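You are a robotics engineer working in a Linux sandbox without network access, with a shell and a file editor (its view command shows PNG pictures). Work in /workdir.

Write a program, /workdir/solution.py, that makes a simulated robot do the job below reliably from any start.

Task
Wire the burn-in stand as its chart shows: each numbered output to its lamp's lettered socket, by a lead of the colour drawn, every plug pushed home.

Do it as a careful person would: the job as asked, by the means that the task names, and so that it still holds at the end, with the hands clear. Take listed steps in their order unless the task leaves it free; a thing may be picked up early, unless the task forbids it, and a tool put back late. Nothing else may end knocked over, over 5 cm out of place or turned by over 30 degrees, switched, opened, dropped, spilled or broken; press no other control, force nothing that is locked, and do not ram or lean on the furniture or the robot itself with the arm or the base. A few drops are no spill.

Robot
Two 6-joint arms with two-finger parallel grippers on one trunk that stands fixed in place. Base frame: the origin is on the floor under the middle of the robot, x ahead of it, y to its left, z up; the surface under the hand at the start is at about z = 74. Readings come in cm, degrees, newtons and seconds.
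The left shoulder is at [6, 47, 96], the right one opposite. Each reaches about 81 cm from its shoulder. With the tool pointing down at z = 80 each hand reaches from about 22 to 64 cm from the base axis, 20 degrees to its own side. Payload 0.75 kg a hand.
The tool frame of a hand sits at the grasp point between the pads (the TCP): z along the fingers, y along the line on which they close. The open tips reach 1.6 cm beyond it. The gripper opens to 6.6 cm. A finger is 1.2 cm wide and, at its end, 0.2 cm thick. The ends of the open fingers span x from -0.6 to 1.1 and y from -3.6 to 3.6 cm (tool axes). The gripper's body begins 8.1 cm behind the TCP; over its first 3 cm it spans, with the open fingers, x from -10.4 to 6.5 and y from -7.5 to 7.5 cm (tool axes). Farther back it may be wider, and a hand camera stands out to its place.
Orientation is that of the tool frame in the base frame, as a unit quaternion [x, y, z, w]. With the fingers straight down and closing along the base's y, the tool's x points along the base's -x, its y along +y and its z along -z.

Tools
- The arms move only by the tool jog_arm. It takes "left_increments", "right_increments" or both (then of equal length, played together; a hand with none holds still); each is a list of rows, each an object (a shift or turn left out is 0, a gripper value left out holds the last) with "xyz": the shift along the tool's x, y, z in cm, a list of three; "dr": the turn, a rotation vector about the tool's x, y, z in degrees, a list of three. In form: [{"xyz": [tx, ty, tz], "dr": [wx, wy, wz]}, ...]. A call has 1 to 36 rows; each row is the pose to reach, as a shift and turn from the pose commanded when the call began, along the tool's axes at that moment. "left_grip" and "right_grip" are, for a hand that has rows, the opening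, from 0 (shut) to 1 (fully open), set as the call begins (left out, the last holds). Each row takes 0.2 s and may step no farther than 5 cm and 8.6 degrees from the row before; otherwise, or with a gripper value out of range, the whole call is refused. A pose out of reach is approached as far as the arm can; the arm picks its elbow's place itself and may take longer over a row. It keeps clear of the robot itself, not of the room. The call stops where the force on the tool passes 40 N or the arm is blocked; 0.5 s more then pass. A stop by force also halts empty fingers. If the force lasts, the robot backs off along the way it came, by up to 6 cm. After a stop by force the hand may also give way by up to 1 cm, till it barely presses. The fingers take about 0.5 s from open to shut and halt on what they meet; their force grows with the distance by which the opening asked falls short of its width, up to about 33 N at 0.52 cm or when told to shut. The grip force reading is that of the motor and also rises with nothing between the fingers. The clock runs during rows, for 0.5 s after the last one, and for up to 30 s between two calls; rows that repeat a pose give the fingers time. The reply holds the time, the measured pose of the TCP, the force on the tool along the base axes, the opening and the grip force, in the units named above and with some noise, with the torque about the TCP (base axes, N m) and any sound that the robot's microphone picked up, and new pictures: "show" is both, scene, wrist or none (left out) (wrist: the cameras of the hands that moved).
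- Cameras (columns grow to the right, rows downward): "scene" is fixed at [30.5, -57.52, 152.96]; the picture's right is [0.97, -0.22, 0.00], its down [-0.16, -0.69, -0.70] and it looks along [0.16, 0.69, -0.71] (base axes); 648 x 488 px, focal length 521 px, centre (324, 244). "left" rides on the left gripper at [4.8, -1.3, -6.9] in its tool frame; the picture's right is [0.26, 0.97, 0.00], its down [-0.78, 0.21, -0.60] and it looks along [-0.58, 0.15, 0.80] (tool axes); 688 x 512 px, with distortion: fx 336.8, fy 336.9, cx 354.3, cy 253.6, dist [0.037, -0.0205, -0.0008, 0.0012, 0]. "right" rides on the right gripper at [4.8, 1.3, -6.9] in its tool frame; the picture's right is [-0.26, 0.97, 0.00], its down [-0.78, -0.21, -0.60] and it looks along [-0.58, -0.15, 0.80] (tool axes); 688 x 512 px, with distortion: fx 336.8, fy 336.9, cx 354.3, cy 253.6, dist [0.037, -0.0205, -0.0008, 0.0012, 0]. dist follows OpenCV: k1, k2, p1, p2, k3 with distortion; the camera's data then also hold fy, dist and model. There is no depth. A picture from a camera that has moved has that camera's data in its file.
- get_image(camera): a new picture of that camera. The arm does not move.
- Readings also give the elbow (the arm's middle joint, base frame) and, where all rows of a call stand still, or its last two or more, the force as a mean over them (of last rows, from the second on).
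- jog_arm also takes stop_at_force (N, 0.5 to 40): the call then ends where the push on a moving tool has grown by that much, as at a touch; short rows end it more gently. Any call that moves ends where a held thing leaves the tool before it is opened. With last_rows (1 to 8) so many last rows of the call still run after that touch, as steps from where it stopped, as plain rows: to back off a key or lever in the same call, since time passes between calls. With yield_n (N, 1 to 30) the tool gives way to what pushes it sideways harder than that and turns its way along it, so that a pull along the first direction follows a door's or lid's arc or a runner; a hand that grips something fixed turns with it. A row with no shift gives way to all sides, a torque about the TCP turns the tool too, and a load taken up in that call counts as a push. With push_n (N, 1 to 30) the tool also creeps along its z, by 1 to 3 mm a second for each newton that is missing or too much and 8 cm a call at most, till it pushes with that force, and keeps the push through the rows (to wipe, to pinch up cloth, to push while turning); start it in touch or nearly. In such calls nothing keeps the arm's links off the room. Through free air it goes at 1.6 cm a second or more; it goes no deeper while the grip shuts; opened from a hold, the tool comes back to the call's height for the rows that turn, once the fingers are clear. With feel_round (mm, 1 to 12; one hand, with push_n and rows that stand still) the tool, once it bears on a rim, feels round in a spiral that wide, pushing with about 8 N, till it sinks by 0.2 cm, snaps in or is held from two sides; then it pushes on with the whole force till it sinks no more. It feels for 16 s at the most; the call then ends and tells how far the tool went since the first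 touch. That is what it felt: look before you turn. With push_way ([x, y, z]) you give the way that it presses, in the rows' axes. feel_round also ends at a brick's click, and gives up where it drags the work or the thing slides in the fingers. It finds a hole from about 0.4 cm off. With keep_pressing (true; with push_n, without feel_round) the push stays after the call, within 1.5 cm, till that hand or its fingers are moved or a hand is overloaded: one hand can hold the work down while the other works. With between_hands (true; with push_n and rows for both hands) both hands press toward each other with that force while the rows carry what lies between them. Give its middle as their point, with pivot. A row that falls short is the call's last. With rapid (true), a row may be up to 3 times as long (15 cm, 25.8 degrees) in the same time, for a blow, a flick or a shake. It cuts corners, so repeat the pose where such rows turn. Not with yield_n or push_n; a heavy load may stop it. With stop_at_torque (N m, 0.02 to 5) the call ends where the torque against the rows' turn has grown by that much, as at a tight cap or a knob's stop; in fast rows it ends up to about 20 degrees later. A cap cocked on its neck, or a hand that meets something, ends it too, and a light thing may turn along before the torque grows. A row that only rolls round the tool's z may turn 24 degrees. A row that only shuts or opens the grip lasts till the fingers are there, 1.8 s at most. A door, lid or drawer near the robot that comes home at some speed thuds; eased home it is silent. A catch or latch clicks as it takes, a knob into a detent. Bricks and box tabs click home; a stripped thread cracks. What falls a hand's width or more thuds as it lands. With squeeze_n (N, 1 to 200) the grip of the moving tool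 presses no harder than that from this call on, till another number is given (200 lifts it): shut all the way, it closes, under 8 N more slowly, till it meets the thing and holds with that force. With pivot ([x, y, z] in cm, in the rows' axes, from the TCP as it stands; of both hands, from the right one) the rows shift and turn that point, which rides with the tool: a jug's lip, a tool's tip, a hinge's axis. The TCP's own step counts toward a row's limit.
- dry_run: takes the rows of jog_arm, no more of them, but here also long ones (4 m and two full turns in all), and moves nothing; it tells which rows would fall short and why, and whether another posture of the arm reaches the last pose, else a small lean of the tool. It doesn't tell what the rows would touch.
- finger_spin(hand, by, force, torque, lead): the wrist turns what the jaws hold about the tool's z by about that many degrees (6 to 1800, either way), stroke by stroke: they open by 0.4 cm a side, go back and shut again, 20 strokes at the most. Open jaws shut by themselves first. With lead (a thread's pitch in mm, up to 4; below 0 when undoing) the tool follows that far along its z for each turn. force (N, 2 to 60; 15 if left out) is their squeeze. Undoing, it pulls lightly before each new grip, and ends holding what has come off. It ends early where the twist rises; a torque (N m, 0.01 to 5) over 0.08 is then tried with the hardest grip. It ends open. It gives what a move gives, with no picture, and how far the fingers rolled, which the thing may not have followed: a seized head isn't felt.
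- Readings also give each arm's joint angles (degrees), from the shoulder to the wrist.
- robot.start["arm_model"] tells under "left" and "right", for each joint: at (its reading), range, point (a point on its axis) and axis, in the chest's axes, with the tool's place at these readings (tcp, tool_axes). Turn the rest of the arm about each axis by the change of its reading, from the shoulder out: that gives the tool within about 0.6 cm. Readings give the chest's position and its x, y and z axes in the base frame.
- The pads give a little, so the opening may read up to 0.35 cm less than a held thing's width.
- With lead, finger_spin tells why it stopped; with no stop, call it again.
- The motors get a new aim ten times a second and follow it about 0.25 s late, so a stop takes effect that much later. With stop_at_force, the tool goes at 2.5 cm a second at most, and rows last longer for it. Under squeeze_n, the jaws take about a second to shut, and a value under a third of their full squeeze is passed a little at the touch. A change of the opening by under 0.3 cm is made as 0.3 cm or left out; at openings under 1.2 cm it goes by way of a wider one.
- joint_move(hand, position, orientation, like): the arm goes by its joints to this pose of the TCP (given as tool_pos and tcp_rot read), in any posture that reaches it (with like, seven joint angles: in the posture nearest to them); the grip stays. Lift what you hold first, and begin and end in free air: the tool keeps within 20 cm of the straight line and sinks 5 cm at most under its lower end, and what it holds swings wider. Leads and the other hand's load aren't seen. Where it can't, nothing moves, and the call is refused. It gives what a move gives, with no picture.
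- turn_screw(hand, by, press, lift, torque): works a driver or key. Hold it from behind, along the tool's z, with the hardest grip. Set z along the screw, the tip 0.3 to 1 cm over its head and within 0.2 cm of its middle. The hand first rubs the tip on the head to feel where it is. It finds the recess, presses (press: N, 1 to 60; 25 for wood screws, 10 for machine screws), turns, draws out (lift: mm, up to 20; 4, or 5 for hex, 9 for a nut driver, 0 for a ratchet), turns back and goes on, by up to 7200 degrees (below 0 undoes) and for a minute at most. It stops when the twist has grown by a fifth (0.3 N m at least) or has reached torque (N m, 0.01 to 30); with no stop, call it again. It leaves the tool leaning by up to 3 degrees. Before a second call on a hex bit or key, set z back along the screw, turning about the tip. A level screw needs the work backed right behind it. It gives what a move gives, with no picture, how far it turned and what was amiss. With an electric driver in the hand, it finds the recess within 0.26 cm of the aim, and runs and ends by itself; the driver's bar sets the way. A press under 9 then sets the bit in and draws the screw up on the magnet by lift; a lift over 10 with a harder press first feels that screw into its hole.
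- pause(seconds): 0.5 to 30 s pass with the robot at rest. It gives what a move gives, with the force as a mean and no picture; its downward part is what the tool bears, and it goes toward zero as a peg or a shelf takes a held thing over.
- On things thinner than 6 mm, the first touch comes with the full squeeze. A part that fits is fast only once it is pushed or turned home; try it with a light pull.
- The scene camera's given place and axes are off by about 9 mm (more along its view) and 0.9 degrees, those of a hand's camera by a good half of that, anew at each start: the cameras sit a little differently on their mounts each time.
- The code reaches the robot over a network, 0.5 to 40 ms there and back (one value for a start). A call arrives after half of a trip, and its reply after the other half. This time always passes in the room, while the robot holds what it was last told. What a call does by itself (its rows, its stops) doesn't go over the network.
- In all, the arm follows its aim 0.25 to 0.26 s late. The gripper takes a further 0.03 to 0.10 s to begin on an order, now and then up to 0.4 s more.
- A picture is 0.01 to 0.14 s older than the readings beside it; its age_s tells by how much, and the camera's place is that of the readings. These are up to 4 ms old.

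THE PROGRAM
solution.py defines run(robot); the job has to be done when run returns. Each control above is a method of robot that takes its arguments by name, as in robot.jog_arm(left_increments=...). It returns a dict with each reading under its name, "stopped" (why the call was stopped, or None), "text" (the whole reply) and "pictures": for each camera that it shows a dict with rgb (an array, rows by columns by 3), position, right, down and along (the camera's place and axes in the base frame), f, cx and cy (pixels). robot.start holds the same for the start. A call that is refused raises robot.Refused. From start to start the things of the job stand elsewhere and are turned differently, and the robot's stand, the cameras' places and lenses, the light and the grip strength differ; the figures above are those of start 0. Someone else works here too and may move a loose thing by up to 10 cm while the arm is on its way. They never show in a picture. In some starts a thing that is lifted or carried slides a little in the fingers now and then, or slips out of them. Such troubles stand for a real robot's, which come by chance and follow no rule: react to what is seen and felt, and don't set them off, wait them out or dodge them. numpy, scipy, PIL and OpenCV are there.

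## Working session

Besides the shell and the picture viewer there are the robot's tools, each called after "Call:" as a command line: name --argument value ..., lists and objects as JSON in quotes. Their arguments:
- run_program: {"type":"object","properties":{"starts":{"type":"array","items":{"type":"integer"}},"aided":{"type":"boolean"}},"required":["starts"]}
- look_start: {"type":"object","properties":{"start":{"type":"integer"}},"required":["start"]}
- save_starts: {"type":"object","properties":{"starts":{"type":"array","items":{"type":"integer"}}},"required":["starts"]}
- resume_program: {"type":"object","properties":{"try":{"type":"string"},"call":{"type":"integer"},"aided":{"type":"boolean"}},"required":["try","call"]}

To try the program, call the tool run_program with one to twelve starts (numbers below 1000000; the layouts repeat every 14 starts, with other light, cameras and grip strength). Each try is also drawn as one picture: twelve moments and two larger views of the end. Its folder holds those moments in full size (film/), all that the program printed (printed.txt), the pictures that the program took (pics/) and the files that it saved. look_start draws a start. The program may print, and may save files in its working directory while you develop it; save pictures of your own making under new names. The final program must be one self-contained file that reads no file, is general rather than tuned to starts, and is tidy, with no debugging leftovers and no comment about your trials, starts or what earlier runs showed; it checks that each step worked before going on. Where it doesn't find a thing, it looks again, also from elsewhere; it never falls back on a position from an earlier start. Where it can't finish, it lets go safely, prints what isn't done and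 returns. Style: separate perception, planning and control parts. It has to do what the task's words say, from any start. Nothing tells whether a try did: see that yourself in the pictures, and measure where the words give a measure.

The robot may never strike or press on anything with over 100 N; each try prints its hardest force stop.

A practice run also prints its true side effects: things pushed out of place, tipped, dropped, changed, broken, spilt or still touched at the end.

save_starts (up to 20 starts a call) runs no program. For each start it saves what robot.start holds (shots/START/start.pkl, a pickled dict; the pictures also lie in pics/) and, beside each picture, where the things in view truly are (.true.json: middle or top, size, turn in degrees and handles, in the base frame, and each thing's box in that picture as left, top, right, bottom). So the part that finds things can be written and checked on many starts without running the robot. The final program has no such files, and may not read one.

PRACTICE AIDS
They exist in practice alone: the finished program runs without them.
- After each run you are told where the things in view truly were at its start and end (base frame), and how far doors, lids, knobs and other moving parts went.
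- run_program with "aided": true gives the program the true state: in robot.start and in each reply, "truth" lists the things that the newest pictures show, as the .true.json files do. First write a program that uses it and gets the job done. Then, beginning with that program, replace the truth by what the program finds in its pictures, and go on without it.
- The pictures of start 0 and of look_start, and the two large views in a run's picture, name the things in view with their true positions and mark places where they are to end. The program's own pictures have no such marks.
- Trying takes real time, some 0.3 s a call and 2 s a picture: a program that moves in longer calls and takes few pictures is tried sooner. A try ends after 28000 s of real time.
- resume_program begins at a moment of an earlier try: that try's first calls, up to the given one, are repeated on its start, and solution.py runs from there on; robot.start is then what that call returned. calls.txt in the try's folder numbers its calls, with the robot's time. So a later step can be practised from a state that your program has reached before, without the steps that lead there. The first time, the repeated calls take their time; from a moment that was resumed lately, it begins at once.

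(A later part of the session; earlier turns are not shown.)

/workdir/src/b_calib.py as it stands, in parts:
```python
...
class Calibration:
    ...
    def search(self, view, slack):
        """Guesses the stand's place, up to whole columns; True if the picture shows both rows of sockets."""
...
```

View /workdir/tmp/m.png

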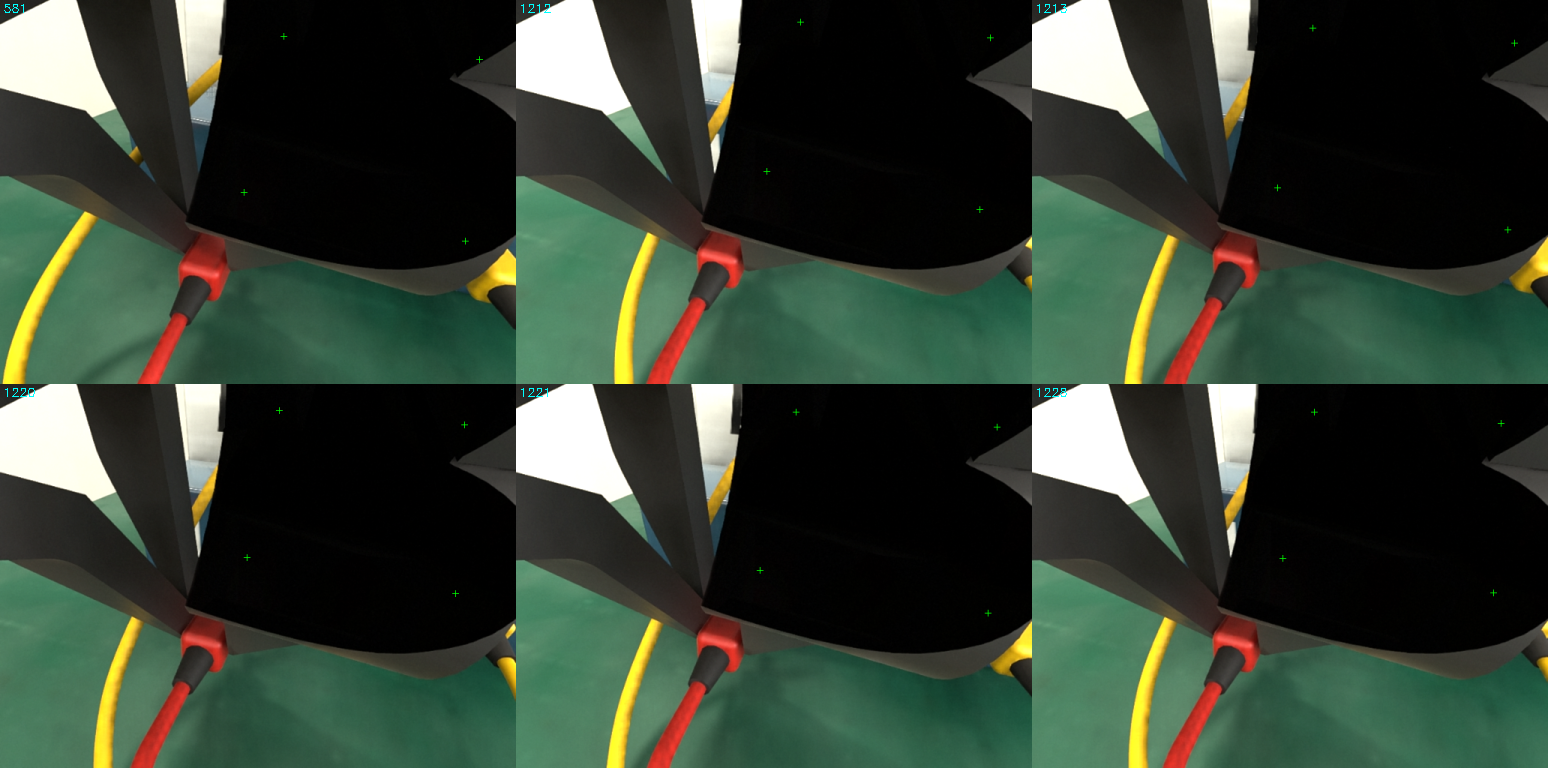

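```bash
cd /workdir && cat > an38.py <<'EOF'
import glob,re,sys,numpy as np
np.set_printoptions(precision=2,suppress=True,linewidth=190)
num=lambda s:[float(x) for x in re.findall(r'-?\d+\.?\d*(?:e-?\d+)?',s)]
R=[]
for run in sorted(glob.glob('runs/01[23]_*')):
    L=open(f'{run}/notes.txt').read().replace('array','').split('\n')
    for i,l in enumerate(L):
        m=re.search(r'-> \((\d), (\d)\) (\w+) hold \[(.*?)\] roll (\S+)',l)
        if not l.startswith('MOVE') or not m: continue
        near=[];P=[];H=[];on=None;tries=0
        for t in L[i+1:]:
            if t.startswith('survey'): break
            if t.startswith(' near'): near=num(t); aim='None' not in t
            if t.startswith(' held'): H.append(num(t))
            if t.startswith(' push 2 '): tries+=1; P=[]
            if t.startswith(' push on'): on=num(t)
            elif t.startswith(' push'): P.append(num(t))
        if near and P: R.append((run[5:],(int(m.group(1)),int(m.group(2))),m.group(3)[0],-num(m.group(4))[1],aim,tries,on is not None,near[:3],P[0][1:4],P[-1][1:4],P[-1][0],H[0][:6],H[-1][9:14]))
print('aim seen',{s:np.mean([r[4] for r in R if r[2]==s]) for s in 'lr'},len(R))
for r in R:
    if r[5]>1 or not r[6] or r[0]==sys.argv[1]: print(r[0],r[1],r[2],'l%.0f'%r[3],'aim'*r[4],r[5],'ok' if r[6] else 'FAIL',np.array(r[7][1:]),np.array(r[8]),np.array(r[9]),r[10],np.array(r[11])[[0,2,4]],np.array(r[12]))
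EOF
python3 an38.py 013_start21
```

```text
aim seen {'l': np.float64(0.7298850574712644), 'r': np.float64(0.7115384615384616)} 330
012_start13 (1, 0) l l28 aim 1 FAIL [-0.08  0.01] [-0.58  0.33  0.15] [0.81 0.17 1.06] 37.0 [ 0.31 -0.09  0.05] [ 2.33 -1.27  3.15 -0.62 -1.71]
012_start13 (1, 0) l l28 aim 2 FAIL [ 0.07 -0.06] [-0.59  0.14  0.24] [0.92 0.04 1.12] 37.0 [ 0.32 -0.2  -0.39] [ 1.26 -0.83  2.14 -0.26 -0.81]
012_start13 (1, 0) l l28 aim 1 FAIL [-0.07  0.01] [-0.53  0.22  0.16] [1.   0.19 1.15] 37.0 [ 0.52 -0.48  0.63] [ 2.08 -0.95  2.92 -0.32 -1.56]
012_start13 (1, 1) l l28 aim 1 FAIL [ 0.03 -0.03] [-0.57  0.14  0.14] [ 0.56 -0.08  0.79] 37.0 [ 0.19 -0.18  0.58] [ 2.24 -1.18  3.05 -0.52 -1.63]
012_start13 (1, 1) l l28  3 FAIL [ 0.   -0.04] [-0.5   0.36  0.09] [ 0.21  0.09 -0.21] 37.0 [ 0.27 -0.12  0.61] [ 0.37 -0.25  0.89  0.66  0.41]
012_start13 (1, 1) l l28 aim 2 ok [-0.   -0.07] [-0.48  0.26  0.22] [ 0.51 -0.12 -0.13] 37.0 [ 0.26 -0.17  1.62] [-0.6  -0.31  0.29  0.24  1.01]
012_start2 (1, 0) l l28 aim 2 ok [ 0. -0.] [-0.7  -0.09  0.12] [ 0.22  0.06 -0.11] 19.0 [ 0.15 -0.1   1.12] [-0.51 -0.19  0.41  0.31  0.89]
012_start7 (0, 1) l l28  1 FAIL [0.05 0.01] [-0.74 -0.07  0.24] [ 0.8  -0.26  0.83] 37.0 [0.03 0.05 0.42] [ 0.89 -0.14  1.42  0.77 -0.12]
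012_start7 (0, 1) l l28 aim 1 FAIL [-0.   -0.13] [-0.74  0.12  0.18] [0.72 0.16 0.83] 37.0 [0.04 0.   0.88] [ 0.73 -0.14  1.23  0.78  0.07]
012_start7 (1, 1) l l28 aim 2 ok [-0.04 -0.02] [-0.55  0.2  -0.02] [ 0.38  0.04 -0.23] 25.0 [ 0.22  0.01 -1.62] [-0.39 -0.23  0.52  0.28  0.78]
012_start8 (0, 3) r l28  2 ok [0.08 0.08] [-0.85 -0.15  0.01] [ 0.02 -0.2  -0.01] 19.0 [-0.08 -0.06  2.43] [-0.09 -0.47  0.79  0.09  0.51]
012_start8 (0, 0) l l28 aim 2 ok [ 0.13 -0.07] [-0.83 -0.09 -0.04] [ 0.05 -0.12 -0.06] 25.0 [-0.05  0.11  0.11] [-0.21 -0.5   0.71  0.    0.59]
013_start15 (1, 0) l l28 aim 2 ok [ 0.03 -0.04] [-0.7   0.    0.09] [ 0.24  0.02 -0.12] 19.0 [ 0.09 -0.06  0.93] [-0.42 -0.39  0.5   0.11  0.8 ]
013_start17 (1, 0) l l28 aim 2 ok [-0.01  0.02] [-0.63  0.05  0.13] [ 0.39  0.06 -0.09] 31.0 [ 0.11 -0.05  1.4 ] [-0.3  -0.17  0.57  0.42  0.73]
013_start20 (0, 7) r l22 aim 2 ok [-0.15 -0.02] [-0.75 -0.09 -0.04] [ 0.13 -0.07 -0.04] 19.0 [-0.31  0.19 -0.19] [ 0.1  -0.6   1.02 -0.09  0.29]
013_start21 (0, 7) r l28 aim 1 ok [-0.04 -0.03] [-0.69 -0.1   0.06] [ 0.17 -0.07 -0.04] 19.0 [-0.05  0.01  1.76] [-0.3  -0.34  0.61  0.18  0.69]
013_start21 (1, 6) r l22 aim 1 ok [-0.13  0.  ] [-0.66 -0.1  -0.02] [ 0.27 -0.03 -0.23] 25.0 [ 0.2  -0.2  -2.84] [-0.57 -0.02  0.42  0.32  0.53]
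013_start21 (0, 6) r l28 aim 1 ok [-0.02 -0.04] [-0.82 -0.01 -0.08] [ 0.1  -0.04 -0.08] 19.0 [-0.01 -0.03  0.56] [-0.29 -0.3   0.63  0.21  0.67]
013_start21 (1, 7) r l28 aim 1 ok [ 0.06 -0.07] [-0.76 -0.13  0.07] [ 0.01 -0.04 -0.1 ] 19.0 [ 0.15 -0.08  2.2 ] [-0.5  -0.36  0.41  0.16  0.89]
013_start21 (0, 1) l l28  1 ok [ 0.07 -0.05] [-0.8  -0.01  0.16] [ 0.03 -0.05  0.13] 19.0 [-0.03  0.16 -1.67] [-0.24 -0.42  0.7   0.05  0.6 ]
013_start21 (1, 0) l l28  1 ok [ 0.03 -0.09] [-0.88 -0.05  0.15] [ 0.06 -0.09  0.17] 19.0 [-0.01  0.19 -4.62] [-0.44 -0.48  0.51 -0.05  0.72]
013_start21 (0, 5) r l28 aim 1 ok [-0.01 -0.09] [-0.81 -0.01 -0.07] [ 0.05 -0.01 -0.07] 19.0 [ 0.   -0.02  0.9 ] [-0.5  -0.5   0.41  0.01  0.89]
013_start21 (1, 4) r l35 aim 1 ok [-0.03 -0.15] [-0.79  0.06 -0.08] [ 0.13  0.04 -0.1 ] 19.0 [ 0.01 -0.01  0.97] [-0.37 -0.47  0.48  0.13  0.82]
013_start21 (1, 1) l l28  3 ok [ 0.02 -0.1 ] [-0.84  0.06  0.04] [ 0.01 -0.01  0.17] 19.0 [-0.02  0.15 -7.36] [-0.53 -0.52  0.44 -0.13  0.62]
013_start21 (0, 2) l l28  1 ok [-0.08  0.02] [-0.81  0.02 -0.01] [ 0.05 -0.06  0.13] 25.0 [ 0.05  0.17 -3.02] [-0.36 -0.52  0.59 -0.07  0.69]
013_start21 (1, 5) r l28 aim 1 ok [ 0.03 -0.08] [-0.74 -0.1   0.05] [ 0.19 -0.02 -0.16] 25.0 [ 0.04 -0.09  2.13] [-0.37 -0.35  0.54  0.18  0.76]
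013_start21 (0, 3) l l28  1 ok [ 0.08 -0.05] [-0.89 -0.13  0.17] [-0.03 -0.16  0.16] 19.0 [-0.08 -0.02 -2.22] [-0.3  -0.36  0.64  0.11  0.66]
013_start21 (0, 4) l l28  1 ok [ 0.02 -0.  ] [-0.76 -0.04  0.08] [ 0.12 -0.16  0.07] 25.0 [ 0.09  0.04 -2.59] [-0.67 -0.32  0.28  0.13  1.  ]
013_start21 (1, 3) l l28  1 ok [ 0.06 -0.06] [-0.8  -0.    0.25] [ 0.04 -0.1   0.22] 25.0 [-0.06  0.12 -4.49] [-0.27 -0.51  0.69 -0.08  0.52]
013_start21 (0, 0) l l16  1 FAIL [ 0.05 -0.03] [-0.95 -0.09  0.09] [-0.93 -0.1   0.07] 13.0 [-0.01  0.23 -3.64] [-0.7  -0.72  0.34 -0.52 -0.03]
013_start21 (0, 0) l l22  3 FAIL [-0.03 -0.05] [-0.97  0.01  0.09] [-0.96  0.01  0.06] 13.0 [-0.13  0.29 -2.43] [-0.37 -0.81  0.62 -0.46  0.29]
013_start21 (0, 0) l l22  3 FAIL [-0.09 -0.02] [-1.    0.01 -0.06] [-0.96  0.   -0.12] 13.0 [-0.02  0.15 -1.25] [-0.39 -0.73  0.6  -0.38  0.32]
013_start21 (0, 0) l l22  3 FAIL [-0.06 -0.07] [-1.03 -0.08 -0.04] [-1.01 -0.07 -0.07] 13.0 [-0.01  0.17 -3.21] [-0.32 -0.77  0.68 -0.43  0.19]
013_start21 (0, 0) l l22  3 FAIL [ 0.06 -0.12] [-1.05  0.   -0.14] [-1.03 -0.01 -0.16] 13.0 [-0.03  0.18 -2.56] [-0.3  -0.55  0.69 -0.21  0.2 ]
013_start21 (0, 0) l l22  3 FAIL [ 0.11 -0.04] [-0.97  0.01  0.07] [-0.96  0.01  0.04] 13.0 [ 0.05  0.27 -5.08] [-0.35 -0.61  0.65 -0.28  0.21]
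013_start21 (0, 0) l l22  3 FAIL [-0.02 -0.03] [-1.05 -0.04 -0.14] [-1.03 -0.05 -0.18] 13.0 [-0.05  0.23 -3.88] [-0.38 -0.63  0.61 -0.3   0.23]
013_start27 (0, 1) l l28 aim 2 ok [-0.08  0.03] [-0.6   0.26  0.03] [ 0.31 -0.03 -0.03] 25.0 [ 0.21 -0.13 -1.01] [-0.52  0.21  0.37  0.77  0.93]
```

```bash
cd /workdir; wc src/*.py; cat src/f_job.py
```

```text
  228  1143  8861 src/a_geom.py
  301  1674 14883 src/b_calib.py
  426  3070 22589 src/c_leads.py
  415  3172 22796 src/d_plan.py
   27    92  1247 src/dev.py
  195  1032  9701 src/e_arm.py
  367  2152 19670 src/f_job.py
 1959 12335 99747 total


# ---------------------------------------------------------------- the job

# Poses of the left hand for pictures of the sockets (x, y, z, heading, lean); the right hand's are mirrored.
CALIBRATION_POSES = ((34, 14, 96, 0, 30), (38, 26, 92, 15, 25), (42, 34, 84, 0, 25), (40, 22, 82, -25, 25), (40, 18, 86, 10, 40),
                     (40, 8, 88, -20, 35), (46, 14, 88, 0, 35), (38, 10, 94, 10, 10), (34, 14, 100, 0, 55))
CALIBRATION_SHIFTS = ((0, 0, 0), (-3, 6, 3), (-2, -5, 5))
# For each round of pictures of the table: how far to either side, and the hand's two poses in turn (way before the stand, heading, lean).
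SURVEY_ROUNDS = ((43, ((18, 12, -32), (14, 0, 0))), (47, ((15, -30, -5), (18, 25, -25))))
PUSHES = (2, 7, 13, 19, 25, 31, 37)
# A plug that has backed out of its socket by this much is pushed home again.
BACKED_OUT = 0.14
MOST_MOVES = 60


class Job:
    def __init__(self, robot):
        self.robot = robot  # dev
        self.calibration = Calibration()
        self.arms = {side: Arm(robot, side, self.calibration) for side in SIDES}
        self.parked = set()
        self.chart = None
        self.snapped = {}
        self.plugs = []
        self.failed_grips = []
        self.tried_spots = []
        self.seated_gaps = {}
        self.delays, self.detours, self.pushes = Counter(), Counter(), Counter()

    @property
    def stand(self):
        return self.calibration.stand

    def park(self, side):
        if side not in self.parked:
            arm = self.arms[side]
            arm.swing(arm.posture(pose(hand_rotation(0, 0), [28, 38 * SIDES[side], 104])), opening=FULL_OPENING)
            self.parked.add(side)

    def use(self, side):
        """The arm of that side, with the other one out of its way."""
        for other in SIDES.keys() - {side}:
            self.park(other)
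        self.parked.discard(side)
        return self.arms[side]

    def look_from(self, side, tool):
        """A list with the picture from that pose, or an empty one if the hand doesn't get there."""
        posture = self.arms[side].posture(tool)
        if posture is not None:
            with suppress(Setback):
                arm = self.use(side)
                arm.swing(posture, opening=FULL_OPENING, show="wrist")
                return [arm.view()]
        note("NO LOOK", side, tool[:3, 3], posture)  # dev
        return []

    def calibrate(self):
        """Finds the stand, the arms' offsets and the chart, with more pictures from other places if need be."""
        views = []
        for shift in CALIBRATION_SHIFTS:
            for (side, sign), (x, y, z, heading, lean) in itertools.product(SIDES.items(), CALIBRATION_POSES):
                views += self.look_from(side, pose(hand_rotation(sign * heading, lean), np.add([x, y, z], shift) * [1, sign, 1]))
            if self.calibration.fit(views):
                self.chart = read_chart(views, self.stand)
                note("calibrated", self.calibration.place, round(self.calibration.fit_rms, 2), [self.calibration.seen[c] for c in range(8)], "".join("%d%d%d " % l for l in self.chart or ()))  # dev
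                keep("cal", (self.calibration.place, self.calibration.errors))  # dev
            if self.chart is not None:
                break

    def survey(self, reach, poses):
        """Pictures from above, all along the stand."""
        places = list(enumerate(self.stand[1, 3] + np.linspace(-reach, reach, 14)))
        views = []
        for side in sorted(SIDES, key=lambda side: side in self.parked):
            own = [(n, y) for n, y in places if (y > 0) == (side == "left")]
            for n, y in sorted(own, key=lambda place: abs(place[1])):
                before, heading, lean = poses[n % 2]
                position = [self.stand[0, 3] - before, y, self.calibration.table + 21]
                views += self.look_from(side, pose(hand_rotation(SIDES[side] * heading, lean), position))
        return views

    def read_table(self, views, gaps):
        """Finds all plugs and cords; True if they add up to the chart's leads. A plug in a wrong socket counts as loose."""
        table, (x, y) = self.calibration.table, self.stand[:2, 3]
        counts = [2 * sum(line[2] == colour for line in self.chart) for colour in range(len(COLOURS))]
        seated = [Plug(line[2], seated_pose(self.stand, socket), socket=socket, line=line)
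                  for socket, line in self.snapped.items() if gaps[socket] < 0.6]
        for plug in seated:
            first_gap = self.seated_gaps.setdefault(plug.socket, gaps[plug.socket])
            plug.proud = gaps[plug.socket] > first_gap + BACKED_OUT and self.pushes[plug.socket] < 3
        found = find_plugs(views, [x - 35, y - 56, table], [x + 6, y + 56], seated)
        self.plugs = seated + [plug for plug in found if plug.quality > FAINT]
        pair_plugs(views, self.plugs, table, counts)
        self.plugs += hidden_plugs(views, self.plugs, [plug for plug in found if plug.quality <= FAINT], table, counts)
        for plug in reversed(seated):
            if is_miswired(plug, seated):
                note("MISWIRED", plug.socket, plug.mate.socket)  # dev
                del self.snapped[plug.socket]
                plug.socket, plug.line, plug.proud = None, None, False
                break
        mark_covered(views, self.plugs)
        keep("survey", (len(self.robot.log), len(views), [(p.colour, p.frame, p.quality, p.socket, p.cord, p.doubt) for p in self.plugs]))  # dev
        note("survey", len(self.robot.log), len(views), "seated", len(seated), "of", len(self.snapped), "loose", "".join(f" {COLOURS[p.colour][0]}{p.centre[1]:.0f}{'T' * p.trapped}{'c' * p.covered}{'V' * int(p.quality == 0)}{'?%.0f' % p.doubt if p.doubt > SURE else ''}" for p in sorted(self.plugs[len(seated):], key=lambda p: -p.centre[1])), [(p.socket, round(min(p.doubt, 999))) for p in seated if p.doubt > SURE], [("proud", p.socket, round(gaps[p.socket] - self.seated_gaps[p.socket], 2)) for p in seated if p.proud], "t", self.robot.log[-1][2]["time"])  # dev
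        return len(seated) == len(self.snapped) and len(self.plugs) == sum(counts) and all(plug.doubt < 2 * SURE for plug in self.plugs)

    def see(self):
        """Looks at the table, and again from elsewhere if that leaves doubt."""
        views = self.survey(*SURVEY_ROUNDS[0])
        gaps = {socket: standing_out(views, line[2], seated_pose(self.stand, socket)) for socket, line in self.snapped.items()}
        if not self.read_table(views, gaps):
            self.read_table(views + self.survey(*SURVEY_ROUNDS[1]), gaps)

    def descend(self, arm, grasp, leeway):
        """Lowers the open fingers in small steps, so that they don't bear down on anything."""
        for above in (0.9, 0.5, 0.2, 0):
            arm.move(lifted(grasp, above), pace=0.45, free=above > 0.4)
            height, touching = arm.tool[2, 3] - grasp[2, 3], arm.force[2] > 4
            note(" down", above, difference(grasp, arm.tool), arm.force)  # dev
            if height > (leeway if touching else leeway + above + 0.35):
                raise Setback("something is in the way of the fingers")
            if touching:
                break

    def grip(self, transfer, frame):
        """Grips the plug with this frame; returns its pose in the tool frame."""
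        arm = transfer.arm
        self.descend(arm, transfer.approach(frame)[-1], 0.12)
        held = inverse(arm.tool) @ frame
        held[1, 3] = 0
        arm.stay(4, opening=0)
        note(" shut", arm.opening)  # dev
        if abs(arm.opening - GRIPPED_WIDTH) > 0.1 and abs(arm.opening - EDGEWISE_WIDTH) > 0.04:
            raise Setback("the fingers did not close on the plug alone")
        return held

    def pick(self, transfer, colour):
        """Looks closely at a plug on the way down to it, and grips it."""
        arm, frame, views = transfer.arm, transfer.frame, []
        for stage in (1, 2):
            arm.move(transfer.approach(frame)[stage], pace=2.0 / stage, show="wrist")
            views.append(arm.view())
            seen, match = look_closely(views, colour, frame, self.calibration.table)
            note(" approach", stage, difference(seen, transfer.frame), round(match, 2), 0, "z", round(seen[2, 3] - self.calibration.table, 2))  # dev
            if match < 0.6:
                raise Setback("the plug is no longer where it was")
            frame = levelled(seen) @ inverse(levelled(frame)) @ frame
        return self.grip(transfer, frame)

    def see_held(self, arm, colour, held):
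        """The pose of the gripped plug in the tool frame, as the newest picture shows it."""
        if arm.opening < GRIPPED_WIDTH - 0.2:
            raise Setback("the plug has left the fingers")
        edgewise = arm.opening > EDGEWISE_WIDTH - 0.2
        seen, match, _ = fit_body([arm.view()], colour, arm.tool @ held, [0.3, 0.1, 0.3, 1, 10, 1], edgewise)
        hold = inverse(seen) @ arm.tool
        note(" held", difference(inverse(held) @ inverse(hold), np.eye(4)), round(match, 2), 0, arm.opening, "tips", apply(hold, FINGER_CORNERS)[:, ::2].ravel(), "gap", round(finger_gap(hold), 2))  # dev
        if match < 0.65 or not is_secure(hold):
            raise Setback("the plug has slid in the fingers")
        return inverse(hold)

    def carry(self, transfer, held, **options):
        """Takes what is gripped along its way, but not against a snagged cord."""
        arm = transfer.arm
        places = transfer.carry(arm.tool @ held)
        if socket_at(self.stand, arm.tool @ held):
            arm.move(places.pop(0) @ inverse(held), pace=0.5, free=False)
        arm.move(*[place @ inverse(held) for place in places], pace=1.5, stop_at_force=12, free=False, **options)

    def line_up(self, transfer, colour, held):
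        """Brings the pin before the socket, moving forward only so that the joints' play stays taken up."""
        arm, socket = transfer.arm, transfer.socket
        aim = socket_shift(arm.view(), self.stand, socket)
        stand = self.stand if aim is None else shifted(self.stand, aim)

        def before(gap):
            return seated_pose(stand, socket, gap, transfer.roll) @ inverse(held)

        def miss():
            return np.linalg.norm(pin_miss(stand, socket, arm.tool @ held)[1:])

        for leeway, nudges in ((0.16, 0), (0.2, 0), (0.25, 4)):
            arm.move(before(2.3), pace=0.6, show="wrist")
            held = self.see_held(arm, colour, held)
            if finger_gap(inverse(held)) < 0.15 or hand_clearance(stand, before(0)) < 0.6:
                raise Setback("the plug can't be pushed home as it is held")
            for gap in (1.8, 1.35):
                arm.move(before(gap), pace=0.3)
            note(" near", pin_miss(stand, socket, arm.tool @ held), arm.lead, aim)  # dev
            for _ in range(nudges):
                if miss() > leeway:
                    arm.nudge(before(1.35))
                    note(" nudged", pin_miss(stand, socket, arm.tool @ held), arm.lead, arm.force)  # dev
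            if miss() < leeway:
                return stand, held
            if miss() > 1.3:
                break
            arm.move(before(STAND_OFF), pace=0.8)
        raise Setback("something holds the plug off its socket")

    def push_home(self, transfer, stand, held):
        """Slides the pin in and pushes ever harder; True once the plug has snapped in."""
        arm, socket, lead = transfer.arm, transfer.socket, transfer.arm.lead
        gap, snapped = -pin_miss(stand, socket, arm.tool @ held)[0], False
        with suppress(Setback):
            for force in PUSHES:
                goal = seated_pose(stand, socket, max(0.0, gap - (0.6 if force < 5 else 0.25)), transfer.roll)
                arm.press(goal @ inverse(held), force * stand[:3, 0], lead)
                miss = pin_miss(stand, socket, arm.tool @ held)
                note(" push", force, miss, arm.force, arm.heard, "call", len(self.robot.log) - 1)  # dev
                gap, snapped = -miss[0], "snap" in arm.heard
                if snapped:
                    arm.press(seated_pose(stand, socket, -0.15, transfer.roll) @ inverse(held), force * stand[:3, 0], lead, rows=2)
                    note(" push on", pin_miss(stand, socket, arm.tool @ held), arm.force, arm.heard)  # dev
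                if snapped or (gap > 0.8 and force > 10) or (gap > 0.5 and np.linalg.norm(miss[1:]) > 0.4 + 0.02 * force):
                    break
        snapped = snapped or "snap" in arm.heard
        with suppress(Setback):
            arm.relax()
        return snapped

    def insert(self, transfer, colour, held):
        arm = transfer.arm
        for _ in range(3):
            stand, held = self.line_up(transfer, colour, self.see_held(arm, colour, held))
            if self.push_home(transfer, stand, held):
                return
            arm.move(seated_pose(stand, transfer.socket, STAND_OFF, transfer.roll) @ inverse(held), pace=0.6, free=False, show="wrist")
        raise Setback("the plug would not go in")

    def lay_down(self, transfer, plug, held, near):
        """Puts a gripped plug on a clear place of the table near a point."""
        arm = transfer.arm
        frame = arm.tool @ held
        balls = obstacles([other for other in self.plugs if other not in (plug, plug.mate)])
        for _, place in resting_places(balls, self.stand, plug, near, [])[:40]:
            way = Transfer(self.stand, frame, arm, transfer.grip, inverse(held), [place], 0)
            if route_cost(arm, self.stand, [lying @ inverse(held) for lying in way.carry(frame)])[0] < np.inf:
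                self.carry(way, held)
                break

    def take_plug(self, transfer, plug):
        """Takes a plug to its socket or resting place; if that fails on the way, lays it down."""
        self.failed_grips.append((plug.centre, transfer.grip))
        held, refuge = self.pick(transfer, plug.colour), plug.centre
        try:
            self.carry(transfer, held, show="none" if transfer.socket is None else "wrist")
            self.failed_grips.pop()
            if transfer.socket is not None:
                refuge = transfer.way[-1][:3, 3]
                self.insert(transfer, plug.colour, held)
        except Setback:
            note(" failed:", __import__("sys").exception())  # dev
            if transfer.arm.opening > GRIPPED_WIDTH - 0.2:
                self.lay_down(transfer, plug, held, refuge)
            raise

    def push_again(self, push, plug):
        self.pushes[push.socket] += 1
        self.failed_grips.append((plug.centre, push.grip))
        push.arm.move(*push.approach(push.frame)[1:3], pace=1.5)
        self.grip(push, push.frame)
        self.push_home(push, self.stand, inverse(push.arm.tool) @ push.frame)
        self.failed_grips.pop()

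    def take_cord(self, tow):
        arm = tow.arm
        self.tried_spots.append(tow.frame[:3, 3])
        _, near, over, grasp = tow.approach(tow.frame)
        arm.move(near, over, pace=1.5)
        self.descend(arm, grasp, 0.4)
        arm.stay(4, opening=0)
        note(" cord", arm.opening, arm.reply[arm.side + "_grip_force"])  # dev
        self.carry(tow, inverse(grasp) @ tow.frame)

    def withdraw(self, arm, opening):
        """Lets go and rises: first along the fingers, then up and away from the stand, or else straight up."""
        with suppress(Setback):
            arm.stay(2, opening=opening)
        tool = arm.tool
        clear = shifted(lifted(tool, 2), -tool[:3, 2])
        height = max(3, self.calibration.table + 16 - tool[2, 3])
        for back in (min(-1, self.stand[0, 3] - 8 - tool[0, 3]), 0):
            with suppress(Setback):
                return arm.move(clear, shifted(tool, [back, 0, height]))

    def plan(self):
        """The best move, with its line of the chart and its plug; None if there is none."""
        best = None
        options = [(cost + self.delays[line], line, plug, socket) for cost, line, plug, socket in choices(self.stand, self.chart, self.plugs)]
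        for cost, line, plug, socket in sorted(options, key=lambda option: option[0]):
            if best is not None and best[0] < cost + 0.3:
                break
            move = plan_move(self.arms.values(), self.stand, self.plugs, plug, socket, self.failed_grips, self.tried_spots, self.detours[line])
            note(" option", line, plug.centre, round(plug.heading), socket, "cost", round(cost, 1), move and (type(move).__name__, move.socket, round(move.cost, 1)))  # dev
            if move is not None and (best is None or cost + move.cost < best[0]):
                best = cost + move.cost, move, line, plug
        return best and best[1:]

    def make(self, move, line, plug):
        """Makes a move and leaves the hand empty and raised, whatever happens."""
        note("MOVE", line, COLOURS[plug.colour][0], plug.centre, round(plug.heading), "->", move.socket or (type(move).__name__, move.frame[:3, 3], move.way[-1][:3, 3], round(heading_of(move.way[-1][:3, 0]))), move.arm.side, "hold", rotvec(move.hold @ pose(hand_rotation(0, 0))).round(), "roll", move.roll, "grip", GRIPS.index(move.grip) if move.grip in GRIPS else "cord", "cost", round(move.cost, 1), "down", (move.way[0][:2, 3] - move.way[-1][:2, 3]).round(), "call", len(self.robot.log))  # dev
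        arm = self.use(move.arm.side)
        arm.in_step = False
        self.detours[line] += move.socket is None
        arm.swing(move.posture, opening=move.grip.opening)
        try:
            if isinstance(move, Tow):
                self.take_cord(move)
            elif isinstance(move, Push):
                self.push_again(move, plug)
            else:
                self.take_plug(move, plug)
        finally:
            self.withdraw(arm, move.grip.opening)
        if move.socket is None:
            self.tried_spots.append(move.way[-1][:3, 3])
            self.delays[line] += 1
        else:
            for record in (self.snapped, self.seated_gaps):
                record.pop(move.socket, None)
            self.snapped[move.socket] = line
            self.tried_spots.clear()

    def open_lines(self):
        """The lines of the chart that the newest pictures do not show wired, with both plugs home."""
        home = {plug.socket for plug in self.plugs if not plug.proud}
        return [line for line in self.chart if not home.issuperset(line_sockets(line))]

    def wire(self):
        """Looks, plans and moves in turn, till all lines are wired or nothing more can be done."""
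        self.see()
        idle = 0
        for _ in range(MOST_MOVES):
            if not self.open_lines() or idle > 2:
                break
            planned = self.plan()
            idle = idle + 1 if planned is None else 0
            if planned is not None:
                try:
                    self.make(*planned)
                except Setback:
                    note("SETBACK", __import__("sys").exception(), len(self.robot.log))  # dev
                    self.delays[planned[1]] += 3
            self.see()
            self.robot.save()  # dev

    def work(self):
        self.calibrate()
        if self.chart is None:
            print("Not done: the stand and its chart could not be made out, so nothing is wired.")
        else:
            self.wire()
            for output, lamp, colour in self.open_lines():
                print(f"Not done: the {COLOURS[colour]} lead from output {output + 1} to socket {'ABCDEFGH'[lamp]}.")
        for side in SIDES:
            with suppress(Setback):
                self.park(side)


def run(robot):
    robot = Rec(robot)  # dev
    try:  # dev
        Job(robot).work()
    finally:  # dev
        robot.save()  # dev
```

```bash
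cd /workdir; cat src/e_arm.py; cat src/dev.py
```

```text
# ---------------------------------------------------------------- control

class Setback(Exception):
    """A step did not work out; the job looks again and goes on from what it sees."""


class Arm:
    """One arm, commanded by true poses: it makes up for joint offsets, friction and give."""

    # How far the command of a joint is ahead of its reading as it turns backward and forward.
    USUAL_LEADS = np.array([[-0.3, -1.6, -0.85, -0.4, -0.2, -0.3], [0.3, -0.4, 0.05, 0.3, 0.2, 0.3]])
    LEAD_RANGE = np.array([0.3, 0.8, 0.5, 0.6, 0.4, 0.5])
    # Newton metres for each degree that a joint gives.
    STIFFNESS = np.array([1.6, 4.6, 4.0, 1.3, 3.0, 1.0])
    MOST_SHOULDER_TORQUE = 10.0

    def __init__(self, robot, side, calibration):
        self.robot, self.side, self.calibration = robot, side, calibration
        chest = pose(position=np.round(robot.start["chest position"], 1))
        self.chain = Chain(robot.start["arm_model"][side], chest)
        self.leads = self.USUAL_LEADS.copy()
        self.take(robot.start)
        self.command = self.read_angles.copy()
        self.in_step = False

    def take(self, reply):
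        """Reads the arm's state, refining the coarse joint readings by the finer pose reading."""
        self.reply = reply
        coarse = np.array(reply[self.side + "_joint angles"], float)[self.chain.used]
        tool, jacobian = self.chain.jacobian(coarse)
        weights = np.r_[[1 / 0.01] * 3, [1 / 0.05] * 3]
        system = np.vstack([jacobian * weights[:, None], np.eye(6) / 0.04])
        error = np.r_[difference(read_tool(reply, self.side), tool) * weights, np.zeros(6)]
        self.read_angles = coarse + np.linalg.lstsq(system, error, rcond=None)[0]

    @property
    def angles(self):
        return self.read_angles + self.calibration.offsets(self.side)

    @property
    def tool(self):
        return self.tool_at(self.angles)

    @property
    def lead(self):
        return self.command - self.read_angles

    @property
    def opening(self):
        return self.reply[self.side + "_width"]

    @property
    def force(self):
        return np.array(self.reply.get(self.side + "_mean force", self.reply[self.side + "_wrist_force"]), float)

    @property
    def heard(self):
        return str(self.reply.get("heard") or "")

    def tool_at(self, angles):
        return self.chain.forward(angles)[0] @ self.calibration.finger_shift(self.side)

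    def solve(self, tool, seed):
        return self.chain.solve(tool @ inverse(self.calibration.finger_shift(self.side)), seed)

    def reach(self, tool, seed):
        angles = self.solve(tool, seed)
        if angles is None:
            raise Setback("a pose is out of reach")
        return angles

    def posture(self, tool):
        return self.chain.posture(tool @ inverse(self.calibration.finger_shift(self.side)))

    def jump(self, posture):
        """Goes to a posture by the joints. The goal is absolute, so the robot's command is known afterwards."""
        command = posture - self.calibration.offsets(self.side) + self.USUAL_LEADS.mean(0)
        tool, like = self.chain.forward(command)[0], np.zeros(7)
        like[self.chain.used] = command
        try:
            self.take(self.robot.joint_move(hand=self.side, position=tool[:3, 3].tolist(), like=like.tolist(),
                                            orientation=Rotation.from_matrix(tool[:3, :3]).as_quat().tolist()))
        except self.robot.Refused as refusal:
            raise Setback(f"a move was refused: {refusal}") from refusal
        self.command, self.in_step = command, True
        self.check()

    def send(self, commands, opening=None, **options):
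        """Plays joint commands, given as the motors read them, as the rows of one call."""
        origin = inverse(self.chain.forward(self.command)[0])
        steps = [origin @ self.chain.forward(command)[0] for command in commands]
        options[self.side + "_increments"] = [{"xyz": step[:3, 3].tolist(), "dr": rotvec(step).tolist()} for step in steps]
        if opening is not None:
            options[self.side + "_grip"] = float(np.clip(opening / FULL_OPENING, 0, 1))
        try:
            self.take(self.robot.jog_arm(**options))
        except self.robot.Refused as refusal:
            raise Setback(f"a move was refused: {refusal}") from refusal
        self.command = np.array(commands[-1])
        self.check()

    def check(self):
        """Raises a setback if the arm is not following its command."""
        if self.reply["stopped"] or "out of reach" in self.reply["text"] or np.abs(self.lead).max() > 12:
            self.command, self.in_step = self.read_angles.copy(), False
            raise Setback("the arm was stopped on its way")

    def play(self, commands, hold=1, **options):
        """Sends commands in calls and rows of lawful length."""
        rows, previous = [], self.command
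        for command in list(commands) + [commands[-1]] * hold:
            step = difference(self.chain.forward(command)[0], self.chain.forward(previous)[0])
            count = int(max(np.linalg.norm(step[:3]) / 4.2, np.linalg.norm(step[3:]) / 7.5, np.abs(command - previous).max() / 10)) + 1
            rows += [previous + (command - previous) * (n + 1) / count for n in range(count)]
            previous = command
        for first in range(0, len(rows), 36):
            last = first + 36 >= len(rows)
            self.send(rows[first:first + 36], **{name: value for name, value in options.items() if last or name != "show"})

    def follow(self, path, free=True, **options):
        """Goes through postures, leading each joint in the way that it turns. A free move teaches the leads."""
        joints, offsets = np.arange(6), self.calibration.offsets(self.side)
        commands, previous, way = [], self.angles, np.zeros(6)
        for angles in path:
            turning = np.abs(angles - previous) > 0.04
            way, previous = np.where(turning, np.sign(angles - previous), way), np.where(turning, angles, previous)
            rest = np.clip(self.lead, *self.leads)
            commands.append(angles - offsets + np.where(way == 0, rest, self.leads[(way > 0).astype(int), joints]))
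        self.play(commands, **options)
        if free:
            for joint in np.flatnonzero(way):
                self.leads[int(way[joint] > 0), joint] = self.lead[joint]
            self.leads = np.sort(np.clip(self.leads, self.USUAL_LEADS - self.LEAD_RANGE, self.USUAL_LEADS + self.LEAD_RANGE), 0)

    def move(self, *targets, pace=2.5, **options):
        """Takes the tool straight from pose to pose, easing in at the end."""
        start, path = self.tool, [self.angles]
        for target in targets:
            step = difference(target, start)
            count = int(np.ceil(max(np.linalg.norm(step[:3]) / pace, np.linalg.norm(step[3:]) / (3 * pace), 1)))
            easing = [0.35, 0.1, 0] if target is targets[-1] else [0]
            for share in np.r_[np.arange(1, count), count - np.array(easing)] / count:
                path.append(self.reach(moved(start, step * share), path[-1]))
            start = target
        self.follow(path[1:], **options)

    def swing(self, goal, **options):
        """Goes to a posture through free air: the wrist's joints turn evenly while the fingertips go straight."""
        if not self.in_step or self.angles[4] < 3:
            upright = self.posture(pose(hand_rotation(0, 5), self.tool[:3, 3]))
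            self.jump(goal if upright is None else upright)
        start, origin = self.angles, self.tool[:3, 3]
        shift = self.tool_at(goal)[:3, 3] - origin
        count = int(max(np.linalg.norm(shift) / 3.5, np.abs(goal - start).max() / 8)) + 1
        path = []
        for share in np.r_[np.arange(1, count), count - np.array([0.35, 0.1])] / count:
            angles = start + share * (goal - start)
            for _ in range(4):
                tool, jacobian = self.chain.jacobian(angles)
                miss, lever = origin + share * shift - tool[:3, 3], jacobian[:3, :3]
                angles[:3] += np.linalg.solve(lever.T @ lever + 0.003 * np.eye(3), lever.T @ miss)
                angles[2] = max(angles[2], 20)
            path.append(angles)
        self.follow(path + [goal], **options)

    def press(self, tool, force, lead, rows=4, **options):
        """Aims at a pose and bears on it with a force, by bending each joint as far as that force needs.

        What would bend the soft first joint too far is made up for by a force sideways.
        """
        goal = self.reach(tool, self.angles)
        levers = np.degrees(self.chain.jacobian(goal)[1][:3]).T / 100
        torque = levers @ force
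        torque += levers[:, 1] / levers[0, 1] * (np.clip(torque[0], -self.MOST_SHOULDER_TORQUE, self.MOST_SHOULDER_TORQUE) - torque[0])
        command = goal - self.calibration.offsets(self.side) + lead + torque / self.STIFFNESS
        self.play([self.command + (command - self.command) * (n + 1) / rows for n in range(rows)], hold=2, **options)

    def nudge(self, tool):
        """Adds to the command what the tool still lacks of a pose, as against a steady pull."""
        self.play([self.command + self.reach(tool, self.angles) - self.angles])

    def relax(self):
        """Takes the command back to where the tool is, so that it presses on nothing."""
        self.press(self.tool, np.zeros(3), self.leads.mean(0), rows=2)

    def stay(self, rows=1, **options):
        self.send([self.command] * rows, **options)

    def view(self):
        """The newest picture of this hand's camera."""
        view = HandView(self.reply, self.side, self.chain)
        self.calibration.aim(view)
        return view


import pickle, time
np.set_printoptions(precision=2,suppress=True,linewidth=200)
KEPT=[]
def note(*a):
    with open('notes.txt','a') as f: print(*a,file=f)
def keep(name,value):
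    import copy; KEPT.append((name,copy.deepcopy(value)))
class Rec:
    """records all calls"""
    def __init__(s, robot):
        s._r=robot; s.start=robot.start; s.Refused=robot.Refused; s.log=[('start',{},s.strip(robot.start))]
    def strip(s,r):
        r=dict(r); r['pictures']={k:{a:b for a,b in p.items() if a!='rgb'} for k,p in r.get('pictures',{}).items()}; return r
    def __getattr__(s, name):
        f=getattr(s._r,name)
        def call(**kw):
            r=f(**kw); s.log.append((name,kw,s.strip(r)))
            if r.get('stopped'): note('   STOPPED',len(s.log)-1,r['stopped'][:150])
            if 'out of reach' in r.get('text',''): note('   REACH',len(s.log)-1,[l for l in r['text'].split('\n') if 'out of reach' in l])
            if r.get('heard') and r['heard']!='snap': note('   HEARD',len(s.log)-1,r['heard'])
            return r
        return call
    def save(s):
        note('  -- t',s.log[-1][2]['time'],len(s.log),'cpu',time.process_time())
        pickle.dump(s.log,open('log.pkl','wb')); pickle.dump(KEPT,open('kept.pkl','wb'))
```

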